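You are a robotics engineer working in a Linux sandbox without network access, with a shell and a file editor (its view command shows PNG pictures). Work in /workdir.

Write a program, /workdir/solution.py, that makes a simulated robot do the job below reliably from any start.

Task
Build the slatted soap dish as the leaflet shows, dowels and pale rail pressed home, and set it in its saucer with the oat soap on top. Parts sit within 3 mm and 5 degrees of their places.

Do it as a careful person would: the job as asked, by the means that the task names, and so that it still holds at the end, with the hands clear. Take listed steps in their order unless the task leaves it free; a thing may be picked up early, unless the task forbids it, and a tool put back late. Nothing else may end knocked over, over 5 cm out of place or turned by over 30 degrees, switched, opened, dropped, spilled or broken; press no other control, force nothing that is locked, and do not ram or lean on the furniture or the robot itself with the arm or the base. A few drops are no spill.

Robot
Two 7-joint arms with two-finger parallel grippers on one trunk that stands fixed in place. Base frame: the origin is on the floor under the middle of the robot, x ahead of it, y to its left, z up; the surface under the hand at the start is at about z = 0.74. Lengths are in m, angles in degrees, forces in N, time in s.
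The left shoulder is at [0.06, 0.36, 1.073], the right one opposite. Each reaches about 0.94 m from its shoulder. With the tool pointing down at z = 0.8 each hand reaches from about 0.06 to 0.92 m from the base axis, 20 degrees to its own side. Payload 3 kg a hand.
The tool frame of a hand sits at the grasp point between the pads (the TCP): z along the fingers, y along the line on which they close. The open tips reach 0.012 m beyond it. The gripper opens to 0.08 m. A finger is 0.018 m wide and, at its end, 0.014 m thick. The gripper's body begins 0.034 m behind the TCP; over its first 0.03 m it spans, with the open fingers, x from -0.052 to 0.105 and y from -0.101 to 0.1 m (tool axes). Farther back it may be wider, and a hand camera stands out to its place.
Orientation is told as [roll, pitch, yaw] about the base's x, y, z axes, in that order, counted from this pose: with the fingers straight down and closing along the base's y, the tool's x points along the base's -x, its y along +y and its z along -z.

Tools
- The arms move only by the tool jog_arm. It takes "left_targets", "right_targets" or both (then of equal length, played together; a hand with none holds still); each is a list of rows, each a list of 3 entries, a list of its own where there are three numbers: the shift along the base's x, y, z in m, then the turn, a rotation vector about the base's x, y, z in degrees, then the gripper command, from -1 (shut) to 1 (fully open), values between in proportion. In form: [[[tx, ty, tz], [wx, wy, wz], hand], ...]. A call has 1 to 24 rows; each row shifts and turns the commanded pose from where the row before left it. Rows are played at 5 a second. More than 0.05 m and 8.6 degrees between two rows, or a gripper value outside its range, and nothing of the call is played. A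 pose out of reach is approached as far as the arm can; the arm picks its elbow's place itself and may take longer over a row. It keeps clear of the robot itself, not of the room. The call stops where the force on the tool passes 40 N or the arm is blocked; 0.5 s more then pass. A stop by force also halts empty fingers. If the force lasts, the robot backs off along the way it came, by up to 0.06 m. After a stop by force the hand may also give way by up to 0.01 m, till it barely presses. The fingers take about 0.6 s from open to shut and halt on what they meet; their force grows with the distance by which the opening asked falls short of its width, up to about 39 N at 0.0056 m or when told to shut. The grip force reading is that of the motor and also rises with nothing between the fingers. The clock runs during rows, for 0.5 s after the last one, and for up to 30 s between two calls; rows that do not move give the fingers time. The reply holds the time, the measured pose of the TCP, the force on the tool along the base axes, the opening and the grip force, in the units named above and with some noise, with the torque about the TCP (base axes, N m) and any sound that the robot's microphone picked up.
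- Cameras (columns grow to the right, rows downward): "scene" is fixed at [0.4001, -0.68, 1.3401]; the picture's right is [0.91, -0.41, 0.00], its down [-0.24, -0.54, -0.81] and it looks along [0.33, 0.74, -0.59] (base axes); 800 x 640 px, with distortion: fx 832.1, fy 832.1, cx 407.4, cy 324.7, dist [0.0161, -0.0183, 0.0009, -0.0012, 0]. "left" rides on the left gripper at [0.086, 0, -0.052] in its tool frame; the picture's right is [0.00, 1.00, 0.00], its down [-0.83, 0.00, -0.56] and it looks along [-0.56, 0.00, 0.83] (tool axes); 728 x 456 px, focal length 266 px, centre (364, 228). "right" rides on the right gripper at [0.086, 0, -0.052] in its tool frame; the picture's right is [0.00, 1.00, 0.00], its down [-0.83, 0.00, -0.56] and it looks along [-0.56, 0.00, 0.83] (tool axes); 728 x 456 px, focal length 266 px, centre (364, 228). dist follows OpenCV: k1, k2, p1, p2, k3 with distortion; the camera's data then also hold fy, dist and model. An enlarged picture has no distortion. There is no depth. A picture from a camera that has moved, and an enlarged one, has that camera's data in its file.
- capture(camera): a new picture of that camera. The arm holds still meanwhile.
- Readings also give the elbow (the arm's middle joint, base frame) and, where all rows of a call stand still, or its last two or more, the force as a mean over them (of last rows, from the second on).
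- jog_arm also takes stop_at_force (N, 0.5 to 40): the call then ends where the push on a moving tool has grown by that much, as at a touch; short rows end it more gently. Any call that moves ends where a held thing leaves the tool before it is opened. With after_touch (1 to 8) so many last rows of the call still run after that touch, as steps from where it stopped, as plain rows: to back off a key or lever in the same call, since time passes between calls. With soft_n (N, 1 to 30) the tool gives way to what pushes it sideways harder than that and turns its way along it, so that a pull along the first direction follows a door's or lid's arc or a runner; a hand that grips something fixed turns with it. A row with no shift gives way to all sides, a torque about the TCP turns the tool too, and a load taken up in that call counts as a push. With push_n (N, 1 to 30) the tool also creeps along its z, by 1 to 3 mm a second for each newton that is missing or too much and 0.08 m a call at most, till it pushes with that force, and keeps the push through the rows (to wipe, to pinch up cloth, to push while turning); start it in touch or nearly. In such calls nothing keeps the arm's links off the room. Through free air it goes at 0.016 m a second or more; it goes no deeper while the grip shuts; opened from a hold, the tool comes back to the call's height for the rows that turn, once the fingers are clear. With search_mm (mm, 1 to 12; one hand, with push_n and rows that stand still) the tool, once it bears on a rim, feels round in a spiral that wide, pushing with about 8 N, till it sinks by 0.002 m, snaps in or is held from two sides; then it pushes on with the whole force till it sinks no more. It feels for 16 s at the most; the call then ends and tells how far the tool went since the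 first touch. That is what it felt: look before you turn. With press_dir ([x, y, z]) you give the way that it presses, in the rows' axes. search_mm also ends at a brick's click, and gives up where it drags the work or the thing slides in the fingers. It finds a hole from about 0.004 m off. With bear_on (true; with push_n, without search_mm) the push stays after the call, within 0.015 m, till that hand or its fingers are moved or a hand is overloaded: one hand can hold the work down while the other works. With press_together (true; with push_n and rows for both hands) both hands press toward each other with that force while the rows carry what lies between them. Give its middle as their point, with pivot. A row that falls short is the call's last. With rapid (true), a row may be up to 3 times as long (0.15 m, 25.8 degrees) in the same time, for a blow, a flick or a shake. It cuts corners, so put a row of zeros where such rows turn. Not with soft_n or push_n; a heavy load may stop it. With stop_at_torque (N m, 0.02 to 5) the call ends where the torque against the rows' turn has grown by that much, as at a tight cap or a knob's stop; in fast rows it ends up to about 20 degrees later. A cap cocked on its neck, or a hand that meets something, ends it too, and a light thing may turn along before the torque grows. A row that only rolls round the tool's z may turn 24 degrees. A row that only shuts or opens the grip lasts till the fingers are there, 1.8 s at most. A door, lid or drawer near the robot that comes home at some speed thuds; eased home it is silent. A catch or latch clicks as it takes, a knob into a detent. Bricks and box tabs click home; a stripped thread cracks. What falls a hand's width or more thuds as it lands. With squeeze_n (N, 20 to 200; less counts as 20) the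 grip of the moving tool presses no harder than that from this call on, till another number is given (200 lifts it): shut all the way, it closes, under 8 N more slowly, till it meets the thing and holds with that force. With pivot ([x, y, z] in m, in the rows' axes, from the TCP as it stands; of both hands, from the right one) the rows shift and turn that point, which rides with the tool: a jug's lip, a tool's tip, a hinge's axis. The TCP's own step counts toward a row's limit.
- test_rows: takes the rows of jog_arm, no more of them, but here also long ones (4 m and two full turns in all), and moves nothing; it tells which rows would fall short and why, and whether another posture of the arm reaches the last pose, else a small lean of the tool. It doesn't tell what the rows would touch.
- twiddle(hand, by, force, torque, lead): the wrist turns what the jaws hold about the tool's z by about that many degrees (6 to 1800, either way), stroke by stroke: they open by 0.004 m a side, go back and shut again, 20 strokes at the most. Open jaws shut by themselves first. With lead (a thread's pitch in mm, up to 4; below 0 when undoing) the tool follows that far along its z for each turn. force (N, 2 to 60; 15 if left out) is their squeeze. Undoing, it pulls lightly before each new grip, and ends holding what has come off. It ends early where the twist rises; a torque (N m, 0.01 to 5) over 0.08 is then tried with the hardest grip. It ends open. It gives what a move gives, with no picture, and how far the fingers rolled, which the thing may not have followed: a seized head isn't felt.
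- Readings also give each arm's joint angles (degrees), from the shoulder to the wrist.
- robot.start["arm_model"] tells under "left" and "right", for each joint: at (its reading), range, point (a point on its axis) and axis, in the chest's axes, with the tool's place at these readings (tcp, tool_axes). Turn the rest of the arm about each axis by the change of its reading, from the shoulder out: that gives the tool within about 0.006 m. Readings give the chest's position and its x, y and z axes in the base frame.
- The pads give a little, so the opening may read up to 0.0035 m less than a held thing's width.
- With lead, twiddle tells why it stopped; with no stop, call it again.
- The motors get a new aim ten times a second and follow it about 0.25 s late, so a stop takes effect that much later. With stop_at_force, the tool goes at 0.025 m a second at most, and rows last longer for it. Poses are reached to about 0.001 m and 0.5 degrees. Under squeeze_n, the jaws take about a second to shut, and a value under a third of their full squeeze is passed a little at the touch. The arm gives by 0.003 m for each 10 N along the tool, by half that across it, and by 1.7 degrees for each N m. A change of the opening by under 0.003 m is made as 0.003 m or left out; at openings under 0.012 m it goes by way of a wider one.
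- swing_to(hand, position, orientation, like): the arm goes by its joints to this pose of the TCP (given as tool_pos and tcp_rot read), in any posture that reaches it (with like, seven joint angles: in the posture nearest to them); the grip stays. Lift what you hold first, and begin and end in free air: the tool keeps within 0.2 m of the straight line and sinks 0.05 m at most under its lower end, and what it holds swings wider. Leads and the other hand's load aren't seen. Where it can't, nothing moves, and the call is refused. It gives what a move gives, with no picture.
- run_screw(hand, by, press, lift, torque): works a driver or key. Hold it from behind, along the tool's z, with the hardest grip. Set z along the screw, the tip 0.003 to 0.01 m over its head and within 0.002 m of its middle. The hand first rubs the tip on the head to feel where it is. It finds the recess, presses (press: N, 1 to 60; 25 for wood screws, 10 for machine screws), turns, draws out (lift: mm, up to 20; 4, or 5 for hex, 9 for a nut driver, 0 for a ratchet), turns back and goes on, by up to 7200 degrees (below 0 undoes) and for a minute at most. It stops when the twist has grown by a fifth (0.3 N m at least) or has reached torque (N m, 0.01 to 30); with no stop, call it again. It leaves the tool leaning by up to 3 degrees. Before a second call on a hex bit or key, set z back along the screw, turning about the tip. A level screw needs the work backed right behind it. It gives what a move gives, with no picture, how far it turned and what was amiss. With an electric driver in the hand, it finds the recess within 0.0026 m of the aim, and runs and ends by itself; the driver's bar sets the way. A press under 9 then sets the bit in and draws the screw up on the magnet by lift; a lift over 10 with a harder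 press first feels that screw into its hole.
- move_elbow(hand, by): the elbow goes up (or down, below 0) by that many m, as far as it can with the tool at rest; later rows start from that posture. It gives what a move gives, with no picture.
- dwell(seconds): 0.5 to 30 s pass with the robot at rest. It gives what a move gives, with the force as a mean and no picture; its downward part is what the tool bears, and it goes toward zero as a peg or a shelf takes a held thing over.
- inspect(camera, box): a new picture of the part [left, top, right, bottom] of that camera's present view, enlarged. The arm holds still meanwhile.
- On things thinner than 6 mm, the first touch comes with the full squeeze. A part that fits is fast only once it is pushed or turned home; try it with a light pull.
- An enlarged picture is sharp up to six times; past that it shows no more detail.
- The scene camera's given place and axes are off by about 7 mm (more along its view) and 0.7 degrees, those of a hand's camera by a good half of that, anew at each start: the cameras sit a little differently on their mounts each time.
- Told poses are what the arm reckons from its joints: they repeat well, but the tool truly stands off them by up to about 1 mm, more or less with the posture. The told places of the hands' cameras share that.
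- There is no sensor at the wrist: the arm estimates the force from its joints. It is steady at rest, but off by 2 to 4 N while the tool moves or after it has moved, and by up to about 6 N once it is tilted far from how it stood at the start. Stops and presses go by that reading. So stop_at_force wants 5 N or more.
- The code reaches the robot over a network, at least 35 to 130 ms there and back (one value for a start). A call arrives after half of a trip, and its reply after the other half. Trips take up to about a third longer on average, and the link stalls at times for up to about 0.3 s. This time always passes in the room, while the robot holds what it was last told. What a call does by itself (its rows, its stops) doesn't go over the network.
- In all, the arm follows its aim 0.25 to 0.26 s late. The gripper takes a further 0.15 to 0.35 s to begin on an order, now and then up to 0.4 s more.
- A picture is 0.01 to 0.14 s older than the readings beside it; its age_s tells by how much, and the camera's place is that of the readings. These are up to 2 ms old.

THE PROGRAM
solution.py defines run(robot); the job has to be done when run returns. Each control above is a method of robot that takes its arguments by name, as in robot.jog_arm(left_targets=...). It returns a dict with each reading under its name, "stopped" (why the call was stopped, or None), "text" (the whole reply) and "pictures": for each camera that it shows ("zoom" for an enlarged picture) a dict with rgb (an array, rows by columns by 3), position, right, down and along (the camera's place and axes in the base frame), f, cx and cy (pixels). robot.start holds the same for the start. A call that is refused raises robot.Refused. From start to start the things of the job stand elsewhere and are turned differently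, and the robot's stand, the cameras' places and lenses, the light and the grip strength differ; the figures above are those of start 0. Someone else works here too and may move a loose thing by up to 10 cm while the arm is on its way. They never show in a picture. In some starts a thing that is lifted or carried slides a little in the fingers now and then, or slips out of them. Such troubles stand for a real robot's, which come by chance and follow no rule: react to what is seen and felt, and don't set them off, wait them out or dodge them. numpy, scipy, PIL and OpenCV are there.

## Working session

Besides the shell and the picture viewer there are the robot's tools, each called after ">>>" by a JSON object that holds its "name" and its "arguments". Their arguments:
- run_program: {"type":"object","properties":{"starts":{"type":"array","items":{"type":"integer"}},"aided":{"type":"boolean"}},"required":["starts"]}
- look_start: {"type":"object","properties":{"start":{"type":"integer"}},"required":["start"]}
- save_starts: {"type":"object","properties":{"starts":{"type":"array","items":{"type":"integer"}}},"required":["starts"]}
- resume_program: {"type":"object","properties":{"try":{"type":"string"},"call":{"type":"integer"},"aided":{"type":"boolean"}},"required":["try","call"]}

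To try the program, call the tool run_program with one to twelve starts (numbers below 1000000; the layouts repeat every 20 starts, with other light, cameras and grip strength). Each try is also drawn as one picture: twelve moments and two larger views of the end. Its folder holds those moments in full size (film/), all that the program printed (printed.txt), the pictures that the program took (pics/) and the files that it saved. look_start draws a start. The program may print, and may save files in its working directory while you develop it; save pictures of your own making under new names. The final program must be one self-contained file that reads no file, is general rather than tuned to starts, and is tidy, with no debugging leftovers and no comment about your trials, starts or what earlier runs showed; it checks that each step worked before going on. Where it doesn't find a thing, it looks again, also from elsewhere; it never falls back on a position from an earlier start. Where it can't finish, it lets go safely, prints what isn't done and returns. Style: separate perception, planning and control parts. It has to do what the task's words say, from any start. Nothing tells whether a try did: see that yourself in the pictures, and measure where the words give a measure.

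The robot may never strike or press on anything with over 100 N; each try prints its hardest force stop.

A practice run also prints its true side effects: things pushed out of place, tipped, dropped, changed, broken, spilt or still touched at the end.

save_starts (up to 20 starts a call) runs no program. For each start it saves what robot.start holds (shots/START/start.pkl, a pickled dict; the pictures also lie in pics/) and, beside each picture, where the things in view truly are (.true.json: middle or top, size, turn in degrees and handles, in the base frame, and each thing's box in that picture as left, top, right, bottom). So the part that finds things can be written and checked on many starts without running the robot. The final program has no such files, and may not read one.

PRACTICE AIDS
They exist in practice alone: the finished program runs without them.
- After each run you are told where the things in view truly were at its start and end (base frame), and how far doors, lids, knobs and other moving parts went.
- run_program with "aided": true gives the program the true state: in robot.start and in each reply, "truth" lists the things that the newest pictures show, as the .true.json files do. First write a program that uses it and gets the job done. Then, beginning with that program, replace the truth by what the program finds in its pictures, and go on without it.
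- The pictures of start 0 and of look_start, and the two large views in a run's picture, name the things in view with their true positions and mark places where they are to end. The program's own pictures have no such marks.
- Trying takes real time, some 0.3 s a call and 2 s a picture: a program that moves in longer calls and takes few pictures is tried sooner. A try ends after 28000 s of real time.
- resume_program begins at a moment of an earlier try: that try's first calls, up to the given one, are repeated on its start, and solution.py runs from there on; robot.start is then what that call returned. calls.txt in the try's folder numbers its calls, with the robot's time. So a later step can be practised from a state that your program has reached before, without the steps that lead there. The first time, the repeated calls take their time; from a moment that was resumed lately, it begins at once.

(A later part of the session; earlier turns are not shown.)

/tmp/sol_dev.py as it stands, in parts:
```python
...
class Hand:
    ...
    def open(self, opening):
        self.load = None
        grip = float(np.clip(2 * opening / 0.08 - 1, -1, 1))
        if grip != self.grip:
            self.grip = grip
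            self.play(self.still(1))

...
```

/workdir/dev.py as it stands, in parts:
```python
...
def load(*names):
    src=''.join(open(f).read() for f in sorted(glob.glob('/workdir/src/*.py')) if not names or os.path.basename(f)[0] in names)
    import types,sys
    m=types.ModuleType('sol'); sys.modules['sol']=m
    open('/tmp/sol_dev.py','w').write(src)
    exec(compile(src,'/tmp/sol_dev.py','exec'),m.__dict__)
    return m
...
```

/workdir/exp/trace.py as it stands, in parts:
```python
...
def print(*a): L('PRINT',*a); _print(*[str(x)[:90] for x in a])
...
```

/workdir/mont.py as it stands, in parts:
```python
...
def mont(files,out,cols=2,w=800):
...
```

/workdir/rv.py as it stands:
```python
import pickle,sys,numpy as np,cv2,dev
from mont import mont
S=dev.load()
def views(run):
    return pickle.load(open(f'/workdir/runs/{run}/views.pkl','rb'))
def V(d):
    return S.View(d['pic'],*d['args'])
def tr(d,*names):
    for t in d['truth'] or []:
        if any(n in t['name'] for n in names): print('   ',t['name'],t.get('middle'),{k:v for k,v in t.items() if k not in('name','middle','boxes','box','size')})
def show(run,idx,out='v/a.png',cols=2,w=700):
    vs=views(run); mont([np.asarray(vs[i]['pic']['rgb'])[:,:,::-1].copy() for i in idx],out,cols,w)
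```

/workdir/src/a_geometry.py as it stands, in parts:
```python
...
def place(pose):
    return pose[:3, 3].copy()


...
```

```bash
cd /workdir && for s in 9 4 6; do echo == $s; sed -n '/FAULT/,$p' runs/022_start$s/trace.txt | grep -v "search \(block\|saucer\|soap\|pale\|dark\)\|elbow\|press\|snap\|locate dark\|DID look" | cut -c1-215 | head -$([ $s = 6 ] && echo 24 || echo 22); done
```

```text
== 9
[78 147s] FAULT dowel 0 [0.4653 0.2038 0.8652]
[78 147s] PRINT fit dowel 2: the dowel slipped out of the left hand
[90 169s]   search dowel (array([0.8597, 0.1303, 0.7618]), 33, array([ 0.99, -0.01,  0.14]))
[90 169s] PRINT fit dowel 2: there is no way to get at the dowel
[101 203s]   search dowel (array([0.4063, 0.2347, 0.745 ]), -36, array([1., 0., 0.]))
[107 227s]   locate dowel v 26 [0.4051 0.2348 0.745 ] -36.6 d [-1.2  0.1 -0.2] q 1.0 seen 1.0
[110 232s]   take right dowel [0.3842 0.2508 0.7536] yaw -37 op 0.0086 30.1
[117 250s]   in hand dowel v 27 [-0.3  0.3 58.9] d [ 0.3  0.4  0.1 -0.  -0.1 -0. ] q 0.95 seen 0.79
[119 254s]   take left dowel [0.4818 0.0091 0.9583] yaw -90 op 0.0101 29.7
[122 257s]   jog right [ 0.4794 -0.0735  0.9697] op 0.0238 F [0.2, 2.4, -2.0]  ['right hand out of reach, approached as far as the arm can: row 2 (row 2: joint 5, 6 at its end (1 is at the shoulder); short by 0.024 
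[123 258s] PRINT fit dowel 2: the right hand stopped short: out of reach
[125 263s]   jog left [0.3965 0.4179 1.0594] op 0.0218 F [0.3, -1.0, 0.4]  ['heard: thud, thud']
[127 266s] FAULT dowel 13 [0.3966 0.4178 1.0594]
[127 266s] PRINT fit dowel 2: the dowel slipped out of the left hand
[129 269s]   jog right [ 0.4493 -0.1996  1.0015] op 0.0238 F [0.3, 2.2, -1.2]  ['right hand out of reach, approached as far as the arm can: row 6 (row 6: joint 5, 6 at its end (1 is at the shoulder); short by 0.011 
[130 270s] PRINT fit dowel 2: the right hand stopped short: out of reach
[135 276s]   jog right [ 0.4452 -0.1871  1.0083] op 0.0238 F [0.4, 0.7, -1.8]  ['right hand out of reach, approached as far as the arm can: row 4 (row 4: joint 6, 7 at its end (1 is at the shoulder); short by 0.008 
[136 277s] PRINT fit dowel 2: the right hand stopped short: out of reach
[138 279s]   jog right [ 0.4435 -0.1935  1.0086] op 0.0238 F [0.3, 2.0, -2.0]  ['right hand out of reach, approached as far as the arm can: row 1 (row 1: joint 6, 7 at its end (1 is at the shoulder); short by 0.007 
[139 280s] PRINT fit dowel 2: the right hand stopped short: out of reach
[141 282s]   jog right [ 0.4421 -0.193   1.0087] op 0.0238 F [-0.3, 2.4, -0.8]  ['right hand out of reach, approached as far as the arm can: row 2 (row 2: joint 6, 7 at its end (1 is at the shoulder); short by 0.005
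[142 283s] PRINT fit dowel 2: the right hand stopped short: out of reach
== 4
[76 143s] FAULT dowel 4 [0.5228 0.0008 0.8647]
[76 143s] PRINT fit dowel 2: the dowel slipped out of the left hand
[88 165s]   search dowel None
[94 190s]   locate dowel v 22 [0.7179 0.1219 0.783 ] 29.9 d [ 0.5  1.  -0.1] q 1.0 seen 0.66
[97 195s]   take left dowel [0.7178 0.122  0.8076] yaw 30 op 0.0099 30.1
[101 202s] FAULT dowel 5 [0.5227 0.0018 0.8652]
[101 202s] PRINT fit dowel 2: the dowel slipped out of the left hand
[110 217s]   search dowel (array([0.4711, 0.1006, 0.745 ]), 19, array([1., 0., 0.]))
[110 217s]   search dowel None
[117 254s]   locate dowel v 27 [0.4776 0.1022 0.745 ] 19.4 d [6.5 1.6 0.4] q 0.49 seen 1.0
[117 254s]   locate dowel v 27 [0.4818 0.1036 0.745 ] 19.4 d [10.7  3.   0.4] q 0.94 seen 1.0
[119 257s]   jog right [0.4655 0.0993 0.7622] op 0.0239 F [-0.4, 0.8, 0.3] stopped in row 7 (right hand): the force on the tool changed by as much as was asked; the commanded pose now lies on the row's line, as far 
[120 258s] PRINT fit dowel 2: the right hand stopped short: stopped in row 7 (right hand): the force on the tool changed by as much as was asked; the commanded pose now lies on the row's line, as far along as the to
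[129 274s]   search dowel (array([0.4821, 0.1035, 0.7451]), 104, array([ 0.99, -0.16,  0.02]))
[129 274s]   search dowel (array([ 0.8512, -0.1864,  0.7654]), -172, array([ 1.  , -0.02, -0.07]))
[129 274s] PRINT fit dowel 2: there is no way to get at the dowel
[140 315s]   search dowel (array([0.4821, 0.104 , 0.745 ]), 20, array([1., 0., 0.]))
[140 315s]   search dowel None
[146 346s]   locate dowel v 36 [0.4823 0.1036 0.745 ] 19.5 d [ 0.3 -0.4 -0.6] q 0.99 seen 1.0
[148 349s]   jog right [0.4655 0.0985 0.7623] op 0.0239 F [0.4, 0.7, 1.4] stopped in row 7 (right hand): the force on the tool changed by as much as was asked; the commanded pose now lies on the row's line, as far a
[149 350s] PRINT fit dowel 2: the right hand stopped short: stopped in row 7 (right hand): the force on the tool changed by as much as was asked; the commanded pose now lies on the row's line, as far along as the to
[159 367s]   search dowel (array([0.4725, 0.1005, 0.745 ]), 19, array([1., 0., 0.]))
== 6
[128 231s] FAULT dowel 1 [0.5615 0.1625 0.8656]
[128 231s] PRINT fit dowel 3: the dowel slipped out of the left hand
[139 250s]   search dowel (array([0.6002, 0.1489, 0.8025]), -89, array([-0.  , -0.01,  1.  ]))
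[142 266s]   locate dowel v 30 [0.6004 0.1495 0.8025] -120.1 d [ 0.1  0.6 -0.1] q 1.0 seen 1.0
[145 271s]   take left dowel [0.6007 0.1492 0.8266] yaw -120 op 0.0098 38.0
[149 275s]   in hand dowel v 31 [-0.2  0.4 24.3] d [-0.1  0.9  0.2  0.  -0.2  0. ] q 1.0 seen 0.83
[151 278s]   in hand dowel v 32 [-0.   0.5 24.5] d [ 0.1  0.1  0.2 -0.  -0.1 -0. ] q 1.0 seen 0.84
[169 299s]   locate dowel v 33 [0.6231 0.186  0.783 ] -59.9 d [-0.4  0.9  0.1] q 0.98 seen 0.41
[172 304s]   take left dowel [0.6235 0.1855 0.8073] yaw -60 op 0.01 38.0
[176 310s] FAULT dowel 4 [0.5226 0.2021 0.8649]
[176 310s] PRINT fit dowel 4: the dowel slipped out of the left hand
[187 332s]   search dowel (array([0.8547, 0.243 , 0.753 ]), 54, array([0.99, 0.02, 0.14]))
[187 332s] PRINT fit dowel 4: there is no way to get at the dowel
[198 368s]   search dowel (array([0.4943, 0.2071, 0.745 ]), -15, array([1., 0., 0.]))
[205 395s]   locate dowel v 42 [0.4939 0.207  0.745 ] -15.2 d [-0.3 -0.1 -0.3] q 1.0 seen 1.0
[208 400s]   take right dowel [0.5098 0.203  0.7538] yaw -195 op 0.0086 37.9
[214 414s]   in hand dowel v 43 [ 0.2  2.2 59.1] d [-0.2  1.4  0.  -0.  -0.2 -0. ] q 0.99 seen 0.86
[216 418s]   take left dowel [0.4814 0.0021 0.9513] yaw -90 op 0.0098 37.7
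[219 421s]   DID hand_over []
[224 431s]   in hand dowel v 44 [-0.2  0.4 23.4] d [-0.1  0.6 -0.5 -0.1  0.5  0. ] q 1.0 seen 0.83
[226 434s]   in hand dowel v 45 [ 0.2  0.4 23.5] d [ 0.4  0.   0.1 -0.1  0.1  0. ] q 1.0 seen 0.83
[244 454s]   locate dowel v 46 [0.6499 0.1358 0.783 ] -120.0 d [ 0.4  0.6 -0. ] q 0.99 seen 0.68
[247 458s]   take left dowel [0.6494 0.1355 0.8072] yaw -120 op 0.0098 37.8
[251 464s]   in hand dowel v 47 [ 0.2  0.5 24.5] d [-0.1  0.3  0.3 -0.1 -0.3 -0. ] q 0.99 seen 0.84
```

```bash
cd /workdir && cat > t.py <<'E'
from off import *
ims=[]
for r,i0 in (('022_start9',18),('022_start4',18),('022_start6',34)):
    vs=views(r)
    print(r,[d['n'] for d in vs[i0-1:i0+5]])
    for d in vs[i0:i0+4]:
        print('  ',S.place(d['args'][0]),[t['centre'] for t in d['truth'] if t['name']=='slat dowel' and t['tilt']>30])
    ims+= [np.asarray(vs[i0+k]['pic']['rgb'])[:,:,::-1].copy() for k in (0,2)]
mont(ims,'v/a.png',2,728)
Q=pickle.load(open('runs/022_start9/joints.pkl','rb'))
for s,n,q,p in Q:
    if s=='right' and 100<n<124: print(n,q.round(),p)
E
python3 t.py
```

```text
022_start9 [71, 83, 85, 87, 90, 94]
   [ 0.4205 -0.17    1.0599] [[0.405, 0.234, 0.745]]
   [ 0.3994 -0.4209  1.0595] [[0.405, 0.234, 0.745]]
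   [ 0.5495 -0.4098  1.0409] [[0.405, 0.234, 0.745]]
   [ 0.5997 -0.29    1.0395] [[0.405, 0.234, 0.745]]
022_start4 [69, 81, 83, 85, 88, 94]
   [ 0.4199 -0.1704  1.06  ] [[0.465, 0.114, 0.745]]
   [ 0.4001 -0.4208  1.0601] [[0.465, 0.114, 0.745]]
   [ 0.5507 -0.4103  1.0406] [[0.465, 0.114, 0.745]]
   [ 0.5996 -0.2899  1.0403] [[0.465, 0.114, 0.745]]
022_start6 [169, 180, 183, 185, 187, 191]
   [ 0.4195 -0.0699  1.0592] [[0.494, 0.207, 0.745]]
   [ 0.3994 -0.3199  1.0601] [[0.494, 0.207, 0.745]]
   [ 0.5503 -0.31    1.0395] [[0.494, 0.207, 0.745]]
   [ 0.5996 -0.1899  1.0396] [[0.494, 0.207, 0.745]]
102 [-12. -37. -10. 152.  -7.  65. -17.] [ 0.3793 -0.4998  1.0801]
105 [ 43.  43.  22.  92. -20.  49. 110.] [0.3849 0.2501 0.8503]
106 [ 43.  48.  22.  91. -22.  45. 111.] [0.3855 0.2493 0.8046]
108 [ 44.  48.  21.  91. -23.  44. 112.] [0.3839 0.251  0.7986]
109 [ 48.  53.  16.  90. -20.  40. 110.] [0.3842 0.2508 0.7537]
110 [ 48.  53.  16.  90. -20.  40. 110.] [0.3842 0.2508 0.7536]
111 [ 47.  42.  18.  93. -16.  48. 108.] [0.3845 0.2512 0.8506]
112 [ 26.  24.  -4. 127. -94. -33.  49.] [ 0.4693 -0.0002  0.909 ]
113 [ -16.   36.   38.  113. -136.  -32.   68.] [ 0.481  -0.0326  0.9292]
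120 [ -16.   36.   38.  113. -136.  -32.   68.] [ 0.4807 -0.0321  0.9291]
121 [ -26.   37.   49.  113. -149.  -33.   79.] [ 0.4812 -0.0535  0.9499]
122 [ -36.   40.   62.  113. -163.  -32.   92.] [ 0.4794 -0.0735  0.9697]
123 [ -36.   40.   62.  113. -163.  -33.   92.] [ 0.4794 -0.0731  0.9697]
```

View /workdir/v/a.png

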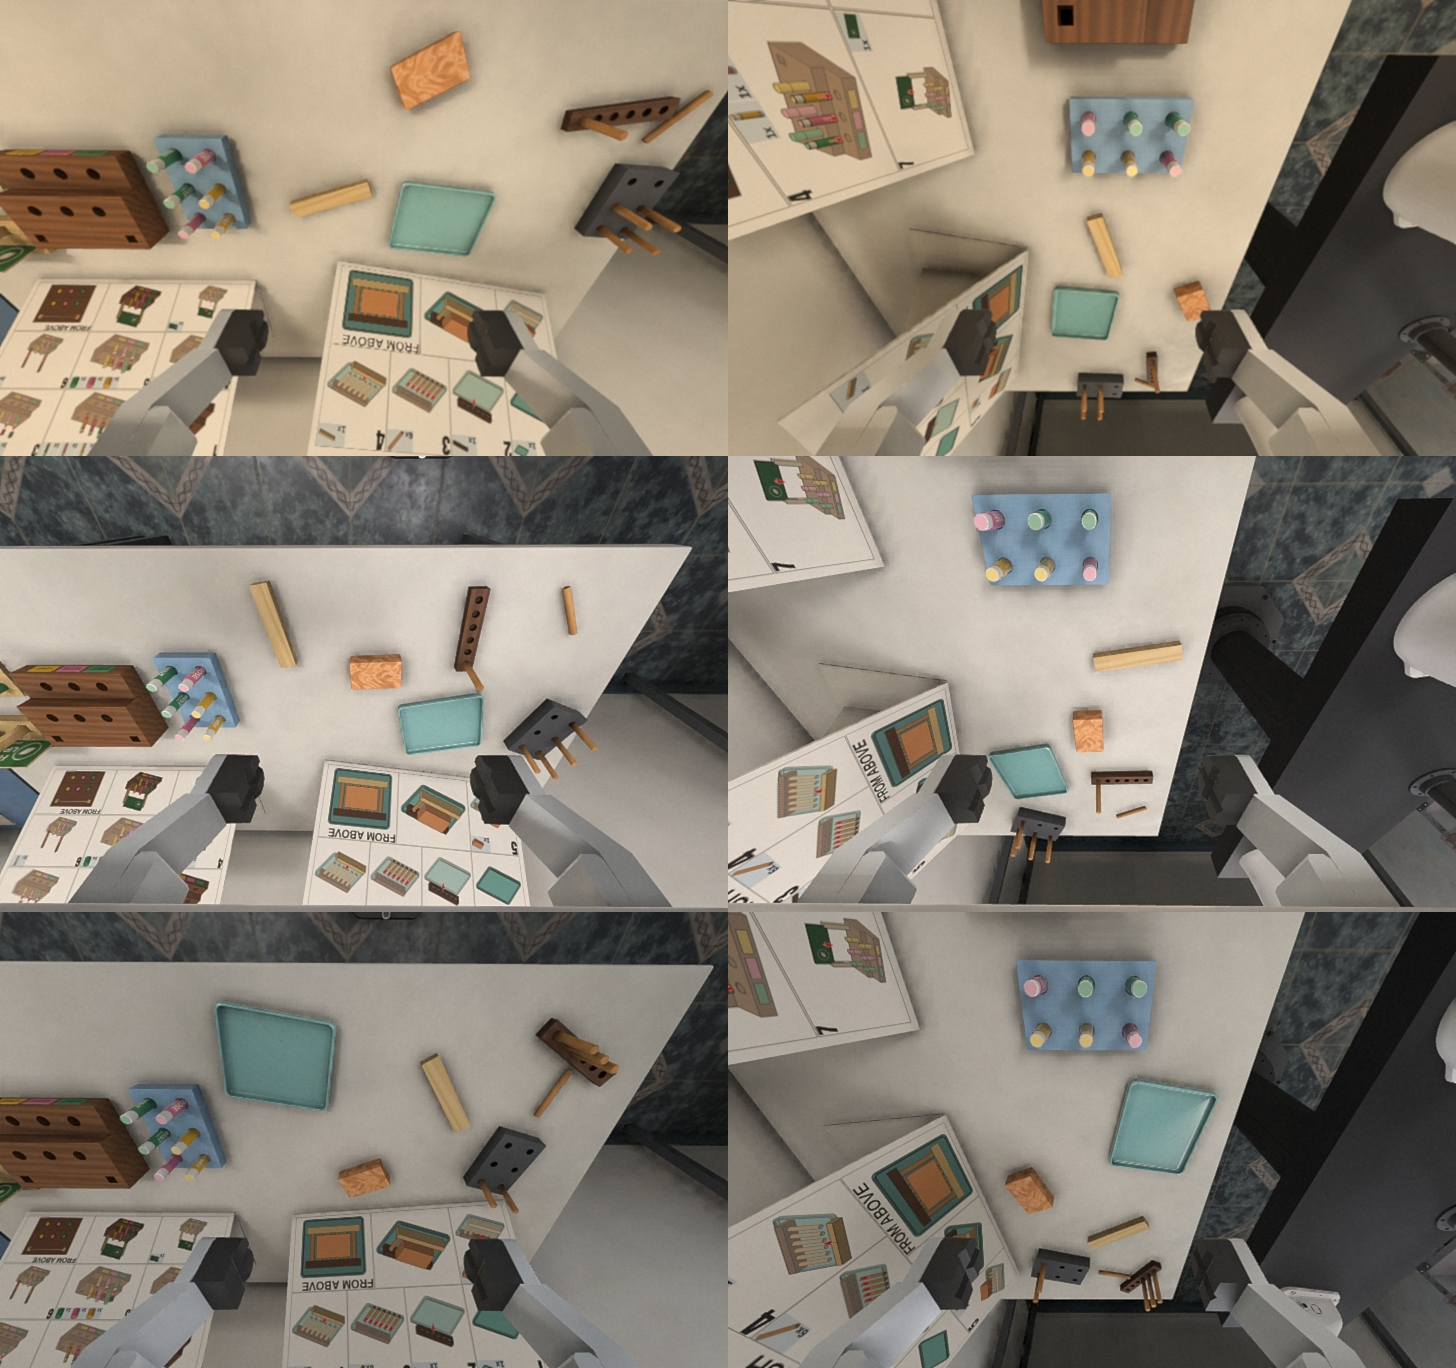

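```bash
cd /workdir && ls && wc -l src/*.py && cat src/a_geometry.py src/b_view.py
```

```text
col.py
dev.py
ed.py
exp
held.py
lay.py
lean.py
mk.sh
mont.py
off.py
pics
q.py
res.py
runs
rv.py
shots
solution.py
src
src_v1
src_v2
start0
sv.py
t.py
t1.py
t2.py
t3.py
t4.py
t5.py
t6.py
t7.py
t8.py
v
  205 src/a_geometry.py
  229 src/b_view.py
  216 src/c_find.py
  247 src/d_plan.py
  173 src/e_control.py
  611 src/f_job.py
 1681 total
"""Build the slatted soap dish, set it in its saucer and lay the soap on top.

The dish is built upright on the table: six dowels go into the dark rail and the pale rail is
pressed on. One hand lifts it, the other takes it over, lays it flat in the saucer, and the soap
follows. The file has five parts: geometry, perception, planning, control and the job itself.
Lengths are in metres, angles in degrees, forces in newtons; a pose is a 4 x 4 matrix.
"""
import itertools
from collections import Counter
from dataclasses import dataclass

import cv2
import numpy as np
from scipy import ndimage
from scipy.optimize import least_squares, minimize
from scipy.spatial import ConvexHull, cKDTree
from scipy.spatial.transform import Rotation

# ======================================================================================
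# Geometry: poses, the kit and the hand
# ======================================================================================

TABLE = 0.74
RAIL = np.array([0.127, 0.025, 0.015])      # x along the row of holes, z along the holes
SOAP = np.array([0.080, 0.050, 0.026])
SAUCER = np.array([0.148, 0.126, 0.013])
BLOCK = np.array([0.116, 0.076, 0.024])
SIZES = {"dark rail": RAIL, "pale rail": RAIL, "soap": SOAP, "saucer": SAUCER, "block": BLOCK}
DOWEL_RADIUS, DOWEL_LENGTH = 0.005, 0.076
HOLES = (np.arange(6) - 2.5) * 0.0195       # along a rail, from its middle
HOLE_DEPTH = 0.009
HOLE_MOUTH = 0.0073                         # a part that stands prouder than this is not yet in
RAIL_SPACING = DOWEL_LENGTH - 2 * HOLE_DEPTH + RAIL[2]    # middle to middle, pressed home
BLOCK_SLOTS = [(x, y) for x in (-0.04, 0.0, 0.04) for y in (-0.02, 0.02)]
SLOT_FLOOR = 0.005
SAUCER_FLOOR = 0.0045
FINGERTIP = 0.012                           # how far the tips reach beyond the TCP
FINGERS_DOWN = np.diag([-1.0, 1.0, -1.0, 1.0])


def shift(x=0.0, y=0.0, z=0.0):
    pose = np.eye(4)
    pose[:3, 3] = x, y, z
    return pose


def turn(x=0.0, y=0.0, z=0.0):
    """The pose turned by this rotation vector."""
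    pose = np.eye(4)
    pose[:3, :3] = Rotation.from_rotvec([x, y, z], degrees=True).as_matrix()
    return pose


def down(x, y, z, yaw):
    """A tool pose with the fingers straight down; at yaw 0 its camera looks away from the robot."""
    return shift(x, y, z) @ turn(z=yaw) @ FINGERS_DOWN


def inverse(pose):
    result = np.eye(4)
    result[:3, :3] = pose[:3, :3].T
    result[:3, 3] = -pose[:3, :3].T @ pose[:3, 3]
    return result


def apply(pose, points):
    return np.asarray(points) @ pose[:3, :3].T + pose[:3, 3]


def place(pose):
    return pose[:3, 3].copy()


def heading(vector):
    return np.degrees(np.arctan2(vector[1], vector[0]))


def wrap(angle, period=360.0):
    return (angle + period / 2) % period - period / 2


def rotation_between(first, second):
    """Rotation vector, in base axes, that takes the first pose's axes to the second's."""
    return Rotation.from_matrix(second[:3, :3] @ first[:3, :3].T).as_rotvec(degrees=True)


def upright(pose):
    """Whether the pose's z axis is about in line with that of the frame it is given in."""
    return abs(pose[2, 2]) > 0.7


def distance(first, second):
    return float(np.linalg.norm(place(first) - place(second)))


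def nudged(pose, step):
    """The pose shifted by step[:3] and turned about its origin by step[3:], in base axes."""
    return shift(*(place(pose) + step[:3])) @ turn(*step[3:6]) @ shift(*-place(pose)) @ pose


class Solid:
    """A convex piece of a thing, with the name of its colour."""

    def __init__(self, corners, colour=None):
        self.corners = np.asarray(corners, float)
        self.colour = colour
        self.planes = np.unique(ConvexHull(self.corners).equations.round(7), axis=0)
        spans = [np.linspace(low, high, int((high - low) / 0.005) + 2)
                 for low, high in zip(self.corners.min(axis=0), self.corners.max(axis=0))]
        grid = box_corners(*spans)
        self.skin = grid[np.abs(self.gap(grid)) < 0.002]

    def gap(self, points):
        """Roughly how far each point, given in the solid's frame, lies outside it."""
        return (points @ self.planes[:, :3].T + self.planes[:, 3]).max(axis=1)

    def hides(self, eye, points, margin=0.0):
        """Which of the points the solid, grown by the margin, hides from the eye."""
        start = self.planes[:, :3] @ eye + self.planes[:, 3] - margin
        slope = (points - eye) @ self.planes[:, :3].T
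        slope[np.abs(slope) < 1e-12] = 1e-12
        crossing = -start / slope
        enter = np.where(slope < 0, crossing, 0.0).max(axis=1)
        leave = np.where(slope > 0, crossing, 1.0).min(axis=1)
        return np.maximum(enter, 0.0) < np.minimum(leave, 1.0)


def box_corners(xs, ys, zs):
    return np.array(list(itertools.product(xs, ys, zs)), float)


def bevelled_box(size, bevel, colour):
    signs = box_corners((-1, 1), (-1, 1), (-1, 1))
    return Solid(np.vstack([signs * (size / 2 - bevel * (1 - axis)) for axis in np.eye(3)]), colour)


def rounded_prism(half_x, half_y, profile, colour, steps=7):
    """Rings of (corner radius, height) about the corners of a rectangle."""
    corners = []
    for quarter, (sx, sy) in enumerate(((1, 1), (-1, 1), (-1, -1), (1, -1))):
        for angle in np.radians(90 * quarter + np.linspace(0, 90, steps)):
            corners += [(sx * half_x + r * np.cos(angle), sy * half_y + r * np.sin(angle), z)
                        for r, z in profile]
    return Solid(np.unique(np.round(corners, 7), axis=0), colour)


SOLIDS = {
    "dark rail": bevelled_box(RAIL, 0.0004, "dark"),
    "pale rail": bevelled_box(RAIL, 0.0004, "pale"),
    "soap": bevelled_box(SOAP, 0.002, "soap"),
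    "block": bevelled_box(BLOCK, 0.0004, "grey"),
    "dowel": rounded_prism(0, 0, [(0.004, -0.038), (0.005, -0.037), (0.005, 0.037), (0.004, 0.038)],
                           "dowel"),
    "saucer": rounded_prism(0.065, 0.054, [(0.003, -0.0065), (0.007, -0.005), (0.009, -0.002), (0.009, 0.0045),
                                           (0.0075, 0.0065)], "teal"),
}

FINGER = [
    Solid(box_corners((-0.009, 0.009), (0.0, 0.014), (-0.008, FINGERTIP))),
    Solid(np.vstack([box_corners((-0.010, 0.010), (0.007, 0.016), (-0.006,)),
                     box_corners((-0.011, 0.011), (0.013, 0.028), (-0.036,))])),
]


class Thing:
    """A part and whatever has been fitted to it, as solids with their poses in the part's frame."""

    def __init__(self, name, pose):
        self.name, self.pose = name, pose
        self.fitted = {}

    def pieces(self, pose=None):
        pose = self.pose if pose is None else pose
        return [(SOLIDS[self.name], pose)] + [(solid, pose @ seat) for solid, seat in self.fitted.values()]

    def skin(self, pose=None):
        return np.vstack([apply(own, solid.skin) for solid, own in self.pieces(pose)])


def laid_down(thing, pose, floor=TABLE):
    """The pose in which a thing rests on the floor with the same side up as in the given pose."""
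    axis = np.abs(pose[2, :3]).argmax()
    swing, _ = Rotation.align_vectors([[0, 0, 1]], [pose[:3, axis] * np.sign(pose[2, axis])])
    level = nudged(pose, [0, 0, 0, *swing.as_rotvec(degrees=True)])
    lowest = min(apply(own, solid.corners)[:, 2].min() for solid, own in thing.pieces(level))
    return shift(z=floor - lowest) @ level


def dowel_seat(hole):
    """Where a dowel that is home in this hole stands in the dark rail's frame."""
    return shift(HOLES[hole], 0, RAIL_SPACING / 2)


def slot_seat(slot):
    """Where a dowel in this slot stands in the block's frame."""
    return shift(*BLOCK_SLOTS[slot], SLOT_FLOOR + (DOWEL_LENGTH - BLOCK[2]) / 2)


HALF_TURNS = [np.eye(4), turn(z=180)]
PALE_SEAT = shift(z=RAIL_SPACING)
DISH_TURNS = [half @ flip for half in HALF_TURNS for flip in (np.eye(4), PALE_SEAT @ turn(x=180))]
DISH_SEATS = [shift(0, -RAIL_SPACING / 2, SAUCER_FLOOR + (RAIL[1] - SAUCER[2]) / 2) @ turn(x=-90) @ way
              for way in DISH_TURNS]                                        # in the saucer's frame
SOAP_SEATS = [way @ shift(0, -DOWEL_RADIUS - SOAP[2] / 2, RAIL_SPACING / 2) @ turn(x=90)
              for way in DISH_TURNS]                                        # in the dark rail's frame


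# ======================================================================================
# Perception: pictures, outline fits and the calibration of the hand cameras
# ======================================================================================

# Colour as log ratios to the table's colour: red/green, blue/green and brightness; then spreads.
COLOURS = {
    "dark": ((0.30, -0.21, -1.15), (0.11, 0.11, 0.45)),
    "pale": ((0.14, -0.31, -0.20), (0.05, 0.09, 0.35)),
    "soap": ((0.32, -0.35, -0.25), (0.09, 0.11, 0.30)),
    "dowel": ((0.30, -0.47, -0.65), (0.08, 0.13, 0.40)),
    "teal": ((-0.31, 0.02, -0.30), (0.07, 0.06, 0.40)),
    "grey": ((-0.02, 0.04, -1.15), (0.07, 0.08, 0.30)),
    "table": ((0.00, 0.00, -0.05), (0.05, 0.06, 0.25)),
}
STRESS_TINT = np.array([[0.5, 4.0, 0.0], [0.5, -4.0, -4.0], [0.5, 0.0, 4.0]], np.float32)


def finger_pieces(tool, opening):
    """Both fingers as (solid, pose) pairs."""
    return [(solid, tool @ turn(z=side) @ shift(y=opening / 2)) for side in (0, 180) for solid in FINGER]


class View:
    """A picture, the pose of its camera and the fingers that stand in front of it."""

    def __init__(self, picture, tool, opening, mount, white=None):
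        axes = np.column_stack([picture[key] for key in ("right", "down", "along")])
        self.told = shift(*picture["position"])
        self.told[:3, :3] = Rotation.from_matrix(axes).as_matrix()
        self.focal = float(picture["f"])
        self.centre = np.array([picture["cx"], picture["cy"]]) - 0.5
        self.rgb = cv2.GaussianBlur(np.asarray(picture["rgb"], np.float32), (0, 0), 0.7) + 2.0
        self.tool, self.opening, self.mount = tool, opening, mount
        self.fingers = finger_pieces(tool, opening)
        self.blind = self.silhouette(self.fingers, int(0.06 * self.focal)).astype(np.float32)
        self.white = self._table_colour(white)
        self._likeness = {}

    def camera(self, mount=None):
        mount = self.mount if mount is None else mount
        return self.told @ shift(*mount[:3]) @ turn(*mount[3:])

    def project(self, points, mount=None):
        local = apply(inverse(self.camera(mount)), points)
        return local[..., :2] / np.maximum(local[..., 2:], 1e-3) * self.focal + self.centre

    def rays(self, pixels):
        flat = (np.asarray(pixels, float) - self.centre) / self.focal
        rays = np.column_stack([flat, np.ones(len(flat))]) @ self.camera()[:3, :3].T
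        return rays / np.linalg.norm(rays, axis=1, keepdims=True)

    def inside(self, pixels, border=1.0):
        """Which pixels lie in the picture and above the gripper's body at its lower edge."""
        rows, columns = self.rgb.shape[:2]
        lowest = min(rows - 1, self.centre[1] + 0.77 * self.focal)
        u, v = pixels[..., 0], pixels[..., 1]
        return (u >= border) & (u <= columns - 1 - border) & (v >= border) & (v <= lowest - border)

    def silhouette(self, pieces, margin):
        """A mask of the pixels that the pieces cover, grown by the margin in pixels."""
        mask = np.zeros(self.rgb.shape[:2], np.uint8)
        for solid, pose in pieces:
            corners = apply(pose, solid.corners)
            if apply(inverse(self.camera()), corners)[:, 2].min() > 0.005:
                hull = cv2.convexHull(np.clip(self.project(corners), -2e4, 2e4).astype(np.float32))
                cv2.fillConvexPoly(mask, np.round(hull).astype(np.int32), 1)
        return cv2.dilate(mask, np.ones((2 * margin + 1, 2 * margin + 1), np.uint8))

    def _table_colour(self, known):
        """The colour of the bare table, taken from the bright and nearly grey pixels."""
        pixels = self.rgb[::4, ::4][self.blind[::4, ::4] == 0]
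        tint = np.log(pixels[:, [0, 2]] / pixels[:, [1]])
        middle, reach = (np.array([0.03, -0.07]), 0.2) if known is None else (
            np.log(known[[0, 2]] / known[1]), 0.08)
        plain = (np.linalg.norm(tint - middle, axis=1) < reach) & (
            pixels[:, 1] > 0.55 * np.percentile(pixels[:, 1], 95))
        if plain.mean() < 0.1 and known is not None:
            return known
        return np.median(pixels[plain] if plain.any() else pixels, axis=0)

    def tones(self, rgb):
        logs = np.log(rgb / self.white)
        return np.stack([logs[..., 0] - logs[..., 1], logs[..., 2] - logs[..., 1], logs[..., 1]], axis=-1)

    def likeness(self, colour):
        """For each pixel, from 0 to 1, how well it matches that colour and no other much better."""
        if not self._likeness:
            tones = self.tones(self.rgb)
            misfits = {name: (((tones - np.float32(mean)) / np.float32(spread)) ** 2).sum(axis=-1)
                       for name, (mean, spread) in COLOURS.items()}
            costs = {name: misfits[name] + 2 * float(np.log(spread).sum()) for name, (_, spread) in COLOURS.items()}
            least = np.min(list(costs.values()), axis=0)
            self._likeness = {name: np.clip((14 - misfits[name]) / 8, 0, 1)
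                              * np.clip((7 + least - costs[name]) / 4, 0, 1) for name in COLOURS}
        return self._likeness[colour]


def sample(image, pixels):
    """The image's values at a two-dimensional array of (column, row) places."""
    pixels = np.clip(pixels, -10, 1e4).astype(np.float32)
    return cv2.remap(image, pixels[..., 0], pixels[..., 1], cv2.INTER_LINEAR, borderMode=cv2.BORDER_REPLICATE)


def outline(view, solid, pose, count=140):
    """Points on a solid's outline as seen in the view (own frame), with their outward normals."""
    corners = apply(pose, solid.corners)
    if apply(inverse(view.camera()), corners)[:, 2].min() < 0.01:
        return np.zeros((0, 3)), np.zeros((0, 2))
    pixels = view.project(corners)
    ring = ConvexHull(pixels).vertices
    following = np.roll(ring, -1)
    sides = pixels[following] - pixels[ring]
    lengths = np.linalg.norm(sides, axis=1)
    shares = np.sqrt(lengths) * np.minimum(1.0, lengths / 2.0)
    ends = np.cumsum(shares)
    marks = (np.arange(count) + 0.5) / count * ends[-1]
    side = np.searchsorted(ends, marks)
    along = (0.1 + 0.8 * (1 - (ends[side] - marks) / shares[side]))[:, None]
    points = solid.corners[ring[side]] * (1 - along) + solid.corners[following[side]] * along
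    return points, np.column_stack([sides[side, 1], -sides[side, 0]]) / lengths[side, None]


def in_sight(view, points, colour, others):
    """Which outline points are neither hidden nor seen against something of the same colour."""
    eye = place(view.camera())
    free = view.inside(view.project(points), 3.0)
    for solid, pose in view.fingers + others:
        back = inverse(pose)
        own_eye, own_points = apply(back, eye), apply(back, points)
        if solid.colour == colour:
            own_points = own_eye + 3 * (own_points - own_eye)
        if solid.colour is None or solid.colour == colour:
            free &= ~solid.hides(own_eye, own_points, 0.0012)
        else:
            free &= ~solid.hides(own_eye, own_points + 0.03 * (own_eye - own_points), 0.0006)
    return free


def find_edges(view, pixels, normals, reach, colour):
    """Offsets along the normals at which the colour ends, and which of them are clear edges."""
    steps = np.arange(-np.ceil(reach) - 4, np.ceil(reach) + 4.1, 0.5)
    grid = pixels[:, None] + steps[None, :, None] * normals[:, None]
    tangents = np.column_stack([-normals[:, 1], normals[:, 0]])[:, None]
    profile = np.mean([sample(view.rgb, grid + k * tangents) for k in (-1.2, 0.0, 1.2)], axis=0)
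    mean, spread = COLOURS[colour]
    misfit = np.linalg.norm((view.tones(profile) - mean) / spread, axis=-1)
    within, beyond = np.roll(misfit, 5, axis=1), np.roll(misfit, -5, axis=1)
    ending = np.clip((5.0 - within) / 2.5, 0, 1) * np.clip((beyond - within) / 2.5, 0, 1)
    slope = ndimage.gaussian_filter1d(profile / view.white, 1.0, axis=1, order=1) @ STRESS_TINT
    change = np.linalg.norm(slope, axis=-1) / (profile / view.white).mean(axis=(1, 2))[:, None]
    peak = (change >= np.roll(change, 1, axis=1)) & (change >= np.roll(change, -1, axis=1))
    score = ending * np.sqrt(change) * peak * (np.abs(steps) <= reach)
    best = (score * (1 - 0.4 * np.abs(steps) / reach)).argmax(axis=1).clip(1, len(steps) - 2)
    rows = np.arange(len(pixels))
    before, at, after = (change[rows, best + k] for k in (-1, 0, 1))
    offsets = steps[best] + 0.25 * (before - after) / np.minimum(before - 2 * at + after, -1e-9)
    clear = (score[rows, best] > 0) & (ending[rows, best] > 0.2) & (at > 0.008)
    return offsets, clear & view.inside(pixels + offsets[:, None] * normals, 2.0)


@dataclass
class Fit:
    """Fitted values, and for each piece how much of its outline was in sight and what share of that matched."""
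    values: np.ndarray
    support: np.ndarray
    seen: np.ndarray

    @property
    def quality(self):
        return float((self.support * self.seen).sum() / max(self.seen.sum(), 1e-9))


def fit_outlines(views, model, prior, reaches, others=(), mount=lambda values: None):
    """Find the values for which model(values, view), a list of (solid, pose), matches the views.

    The values start at zero and are held there by the prior, a spread for each. Edges are sought
    within each of the reaches in turn. With mount, the camera's seat is taken from the values too.
    One more value is fitted along with them: the pixels by which blur swells all outlines.
    """
    prior = np.append(prior, 0.5)
    values = np.zeros(len(prior))

    def gather(reach):
        terms = []
        for view in views:
            if mount(values) is not None:
                view.mount = mount(values)
            pieces = model(values, view)
            for index, (solid, pose) in enumerate(pieces):
                points, normals = outline(view, solid, pose)
                if len(points):
                    rest = pieces[:index] + pieces[index + 1:] + list(others)
                    free = in_sight(view, apply(pose, points), solid.colour, rest)
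                    points, normals = points[free], normals[free]
                if len(points):
                    world = apply(pose, points)
                    size = apply(inverse(view.camera()), world)[:, 2].mean() / view.focal
                    pixels = view.project(world)
                    offsets, clear = find_edges(view, pixels, normals, max(reach / size, 2.0), solid.colour)
                    targets = pixels + offsets[:, None] * normals
                    noise = np.hypot(0.25, 0.00008 / size)
                    terms.append((view, index, points[clear], normals[clear], targets[clear], noise, len(points)))
        return terms

    def misses(guess, terms):
        poses = {id(view): model(guess, view) for view in views}
        return [(((view.project(apply(poses[id(view)][index][1], points), mount(guess)) - targets) * normals)
                 .sum(axis=1) + guess[-1]) / noise for view, index, points, normals, targets, noise, _ in terms]

    terms = []
    for reach in reaches:
        terms = gather(reach)
        if not terms:
            break
        width = max(1.5, reach / 0.0006)

        def residuals(scaled):
            errors = np.concatenate(misses(scaled * prior, terms))
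            robust = np.sign(errors) * width * np.sqrt(np.log1p((errors / width) ** 2))
            return np.concatenate([robust / 3.0, scaled])

        values = least_squares(residuals, values / prior, x_scale="jac", max_nfev=12).x * prior
    good, seen = np.zeros((2, len(model(values, views[0]))))
    for term, errors in zip(terms, misses(values, terms)):
        good[term[1]] += np.count_nonzero(np.abs(errors) < 3.0)
        seen[term[1]] += term[6]
    return Fit(values[:-1], good / np.maximum(seen, 1), seen / 140)
```

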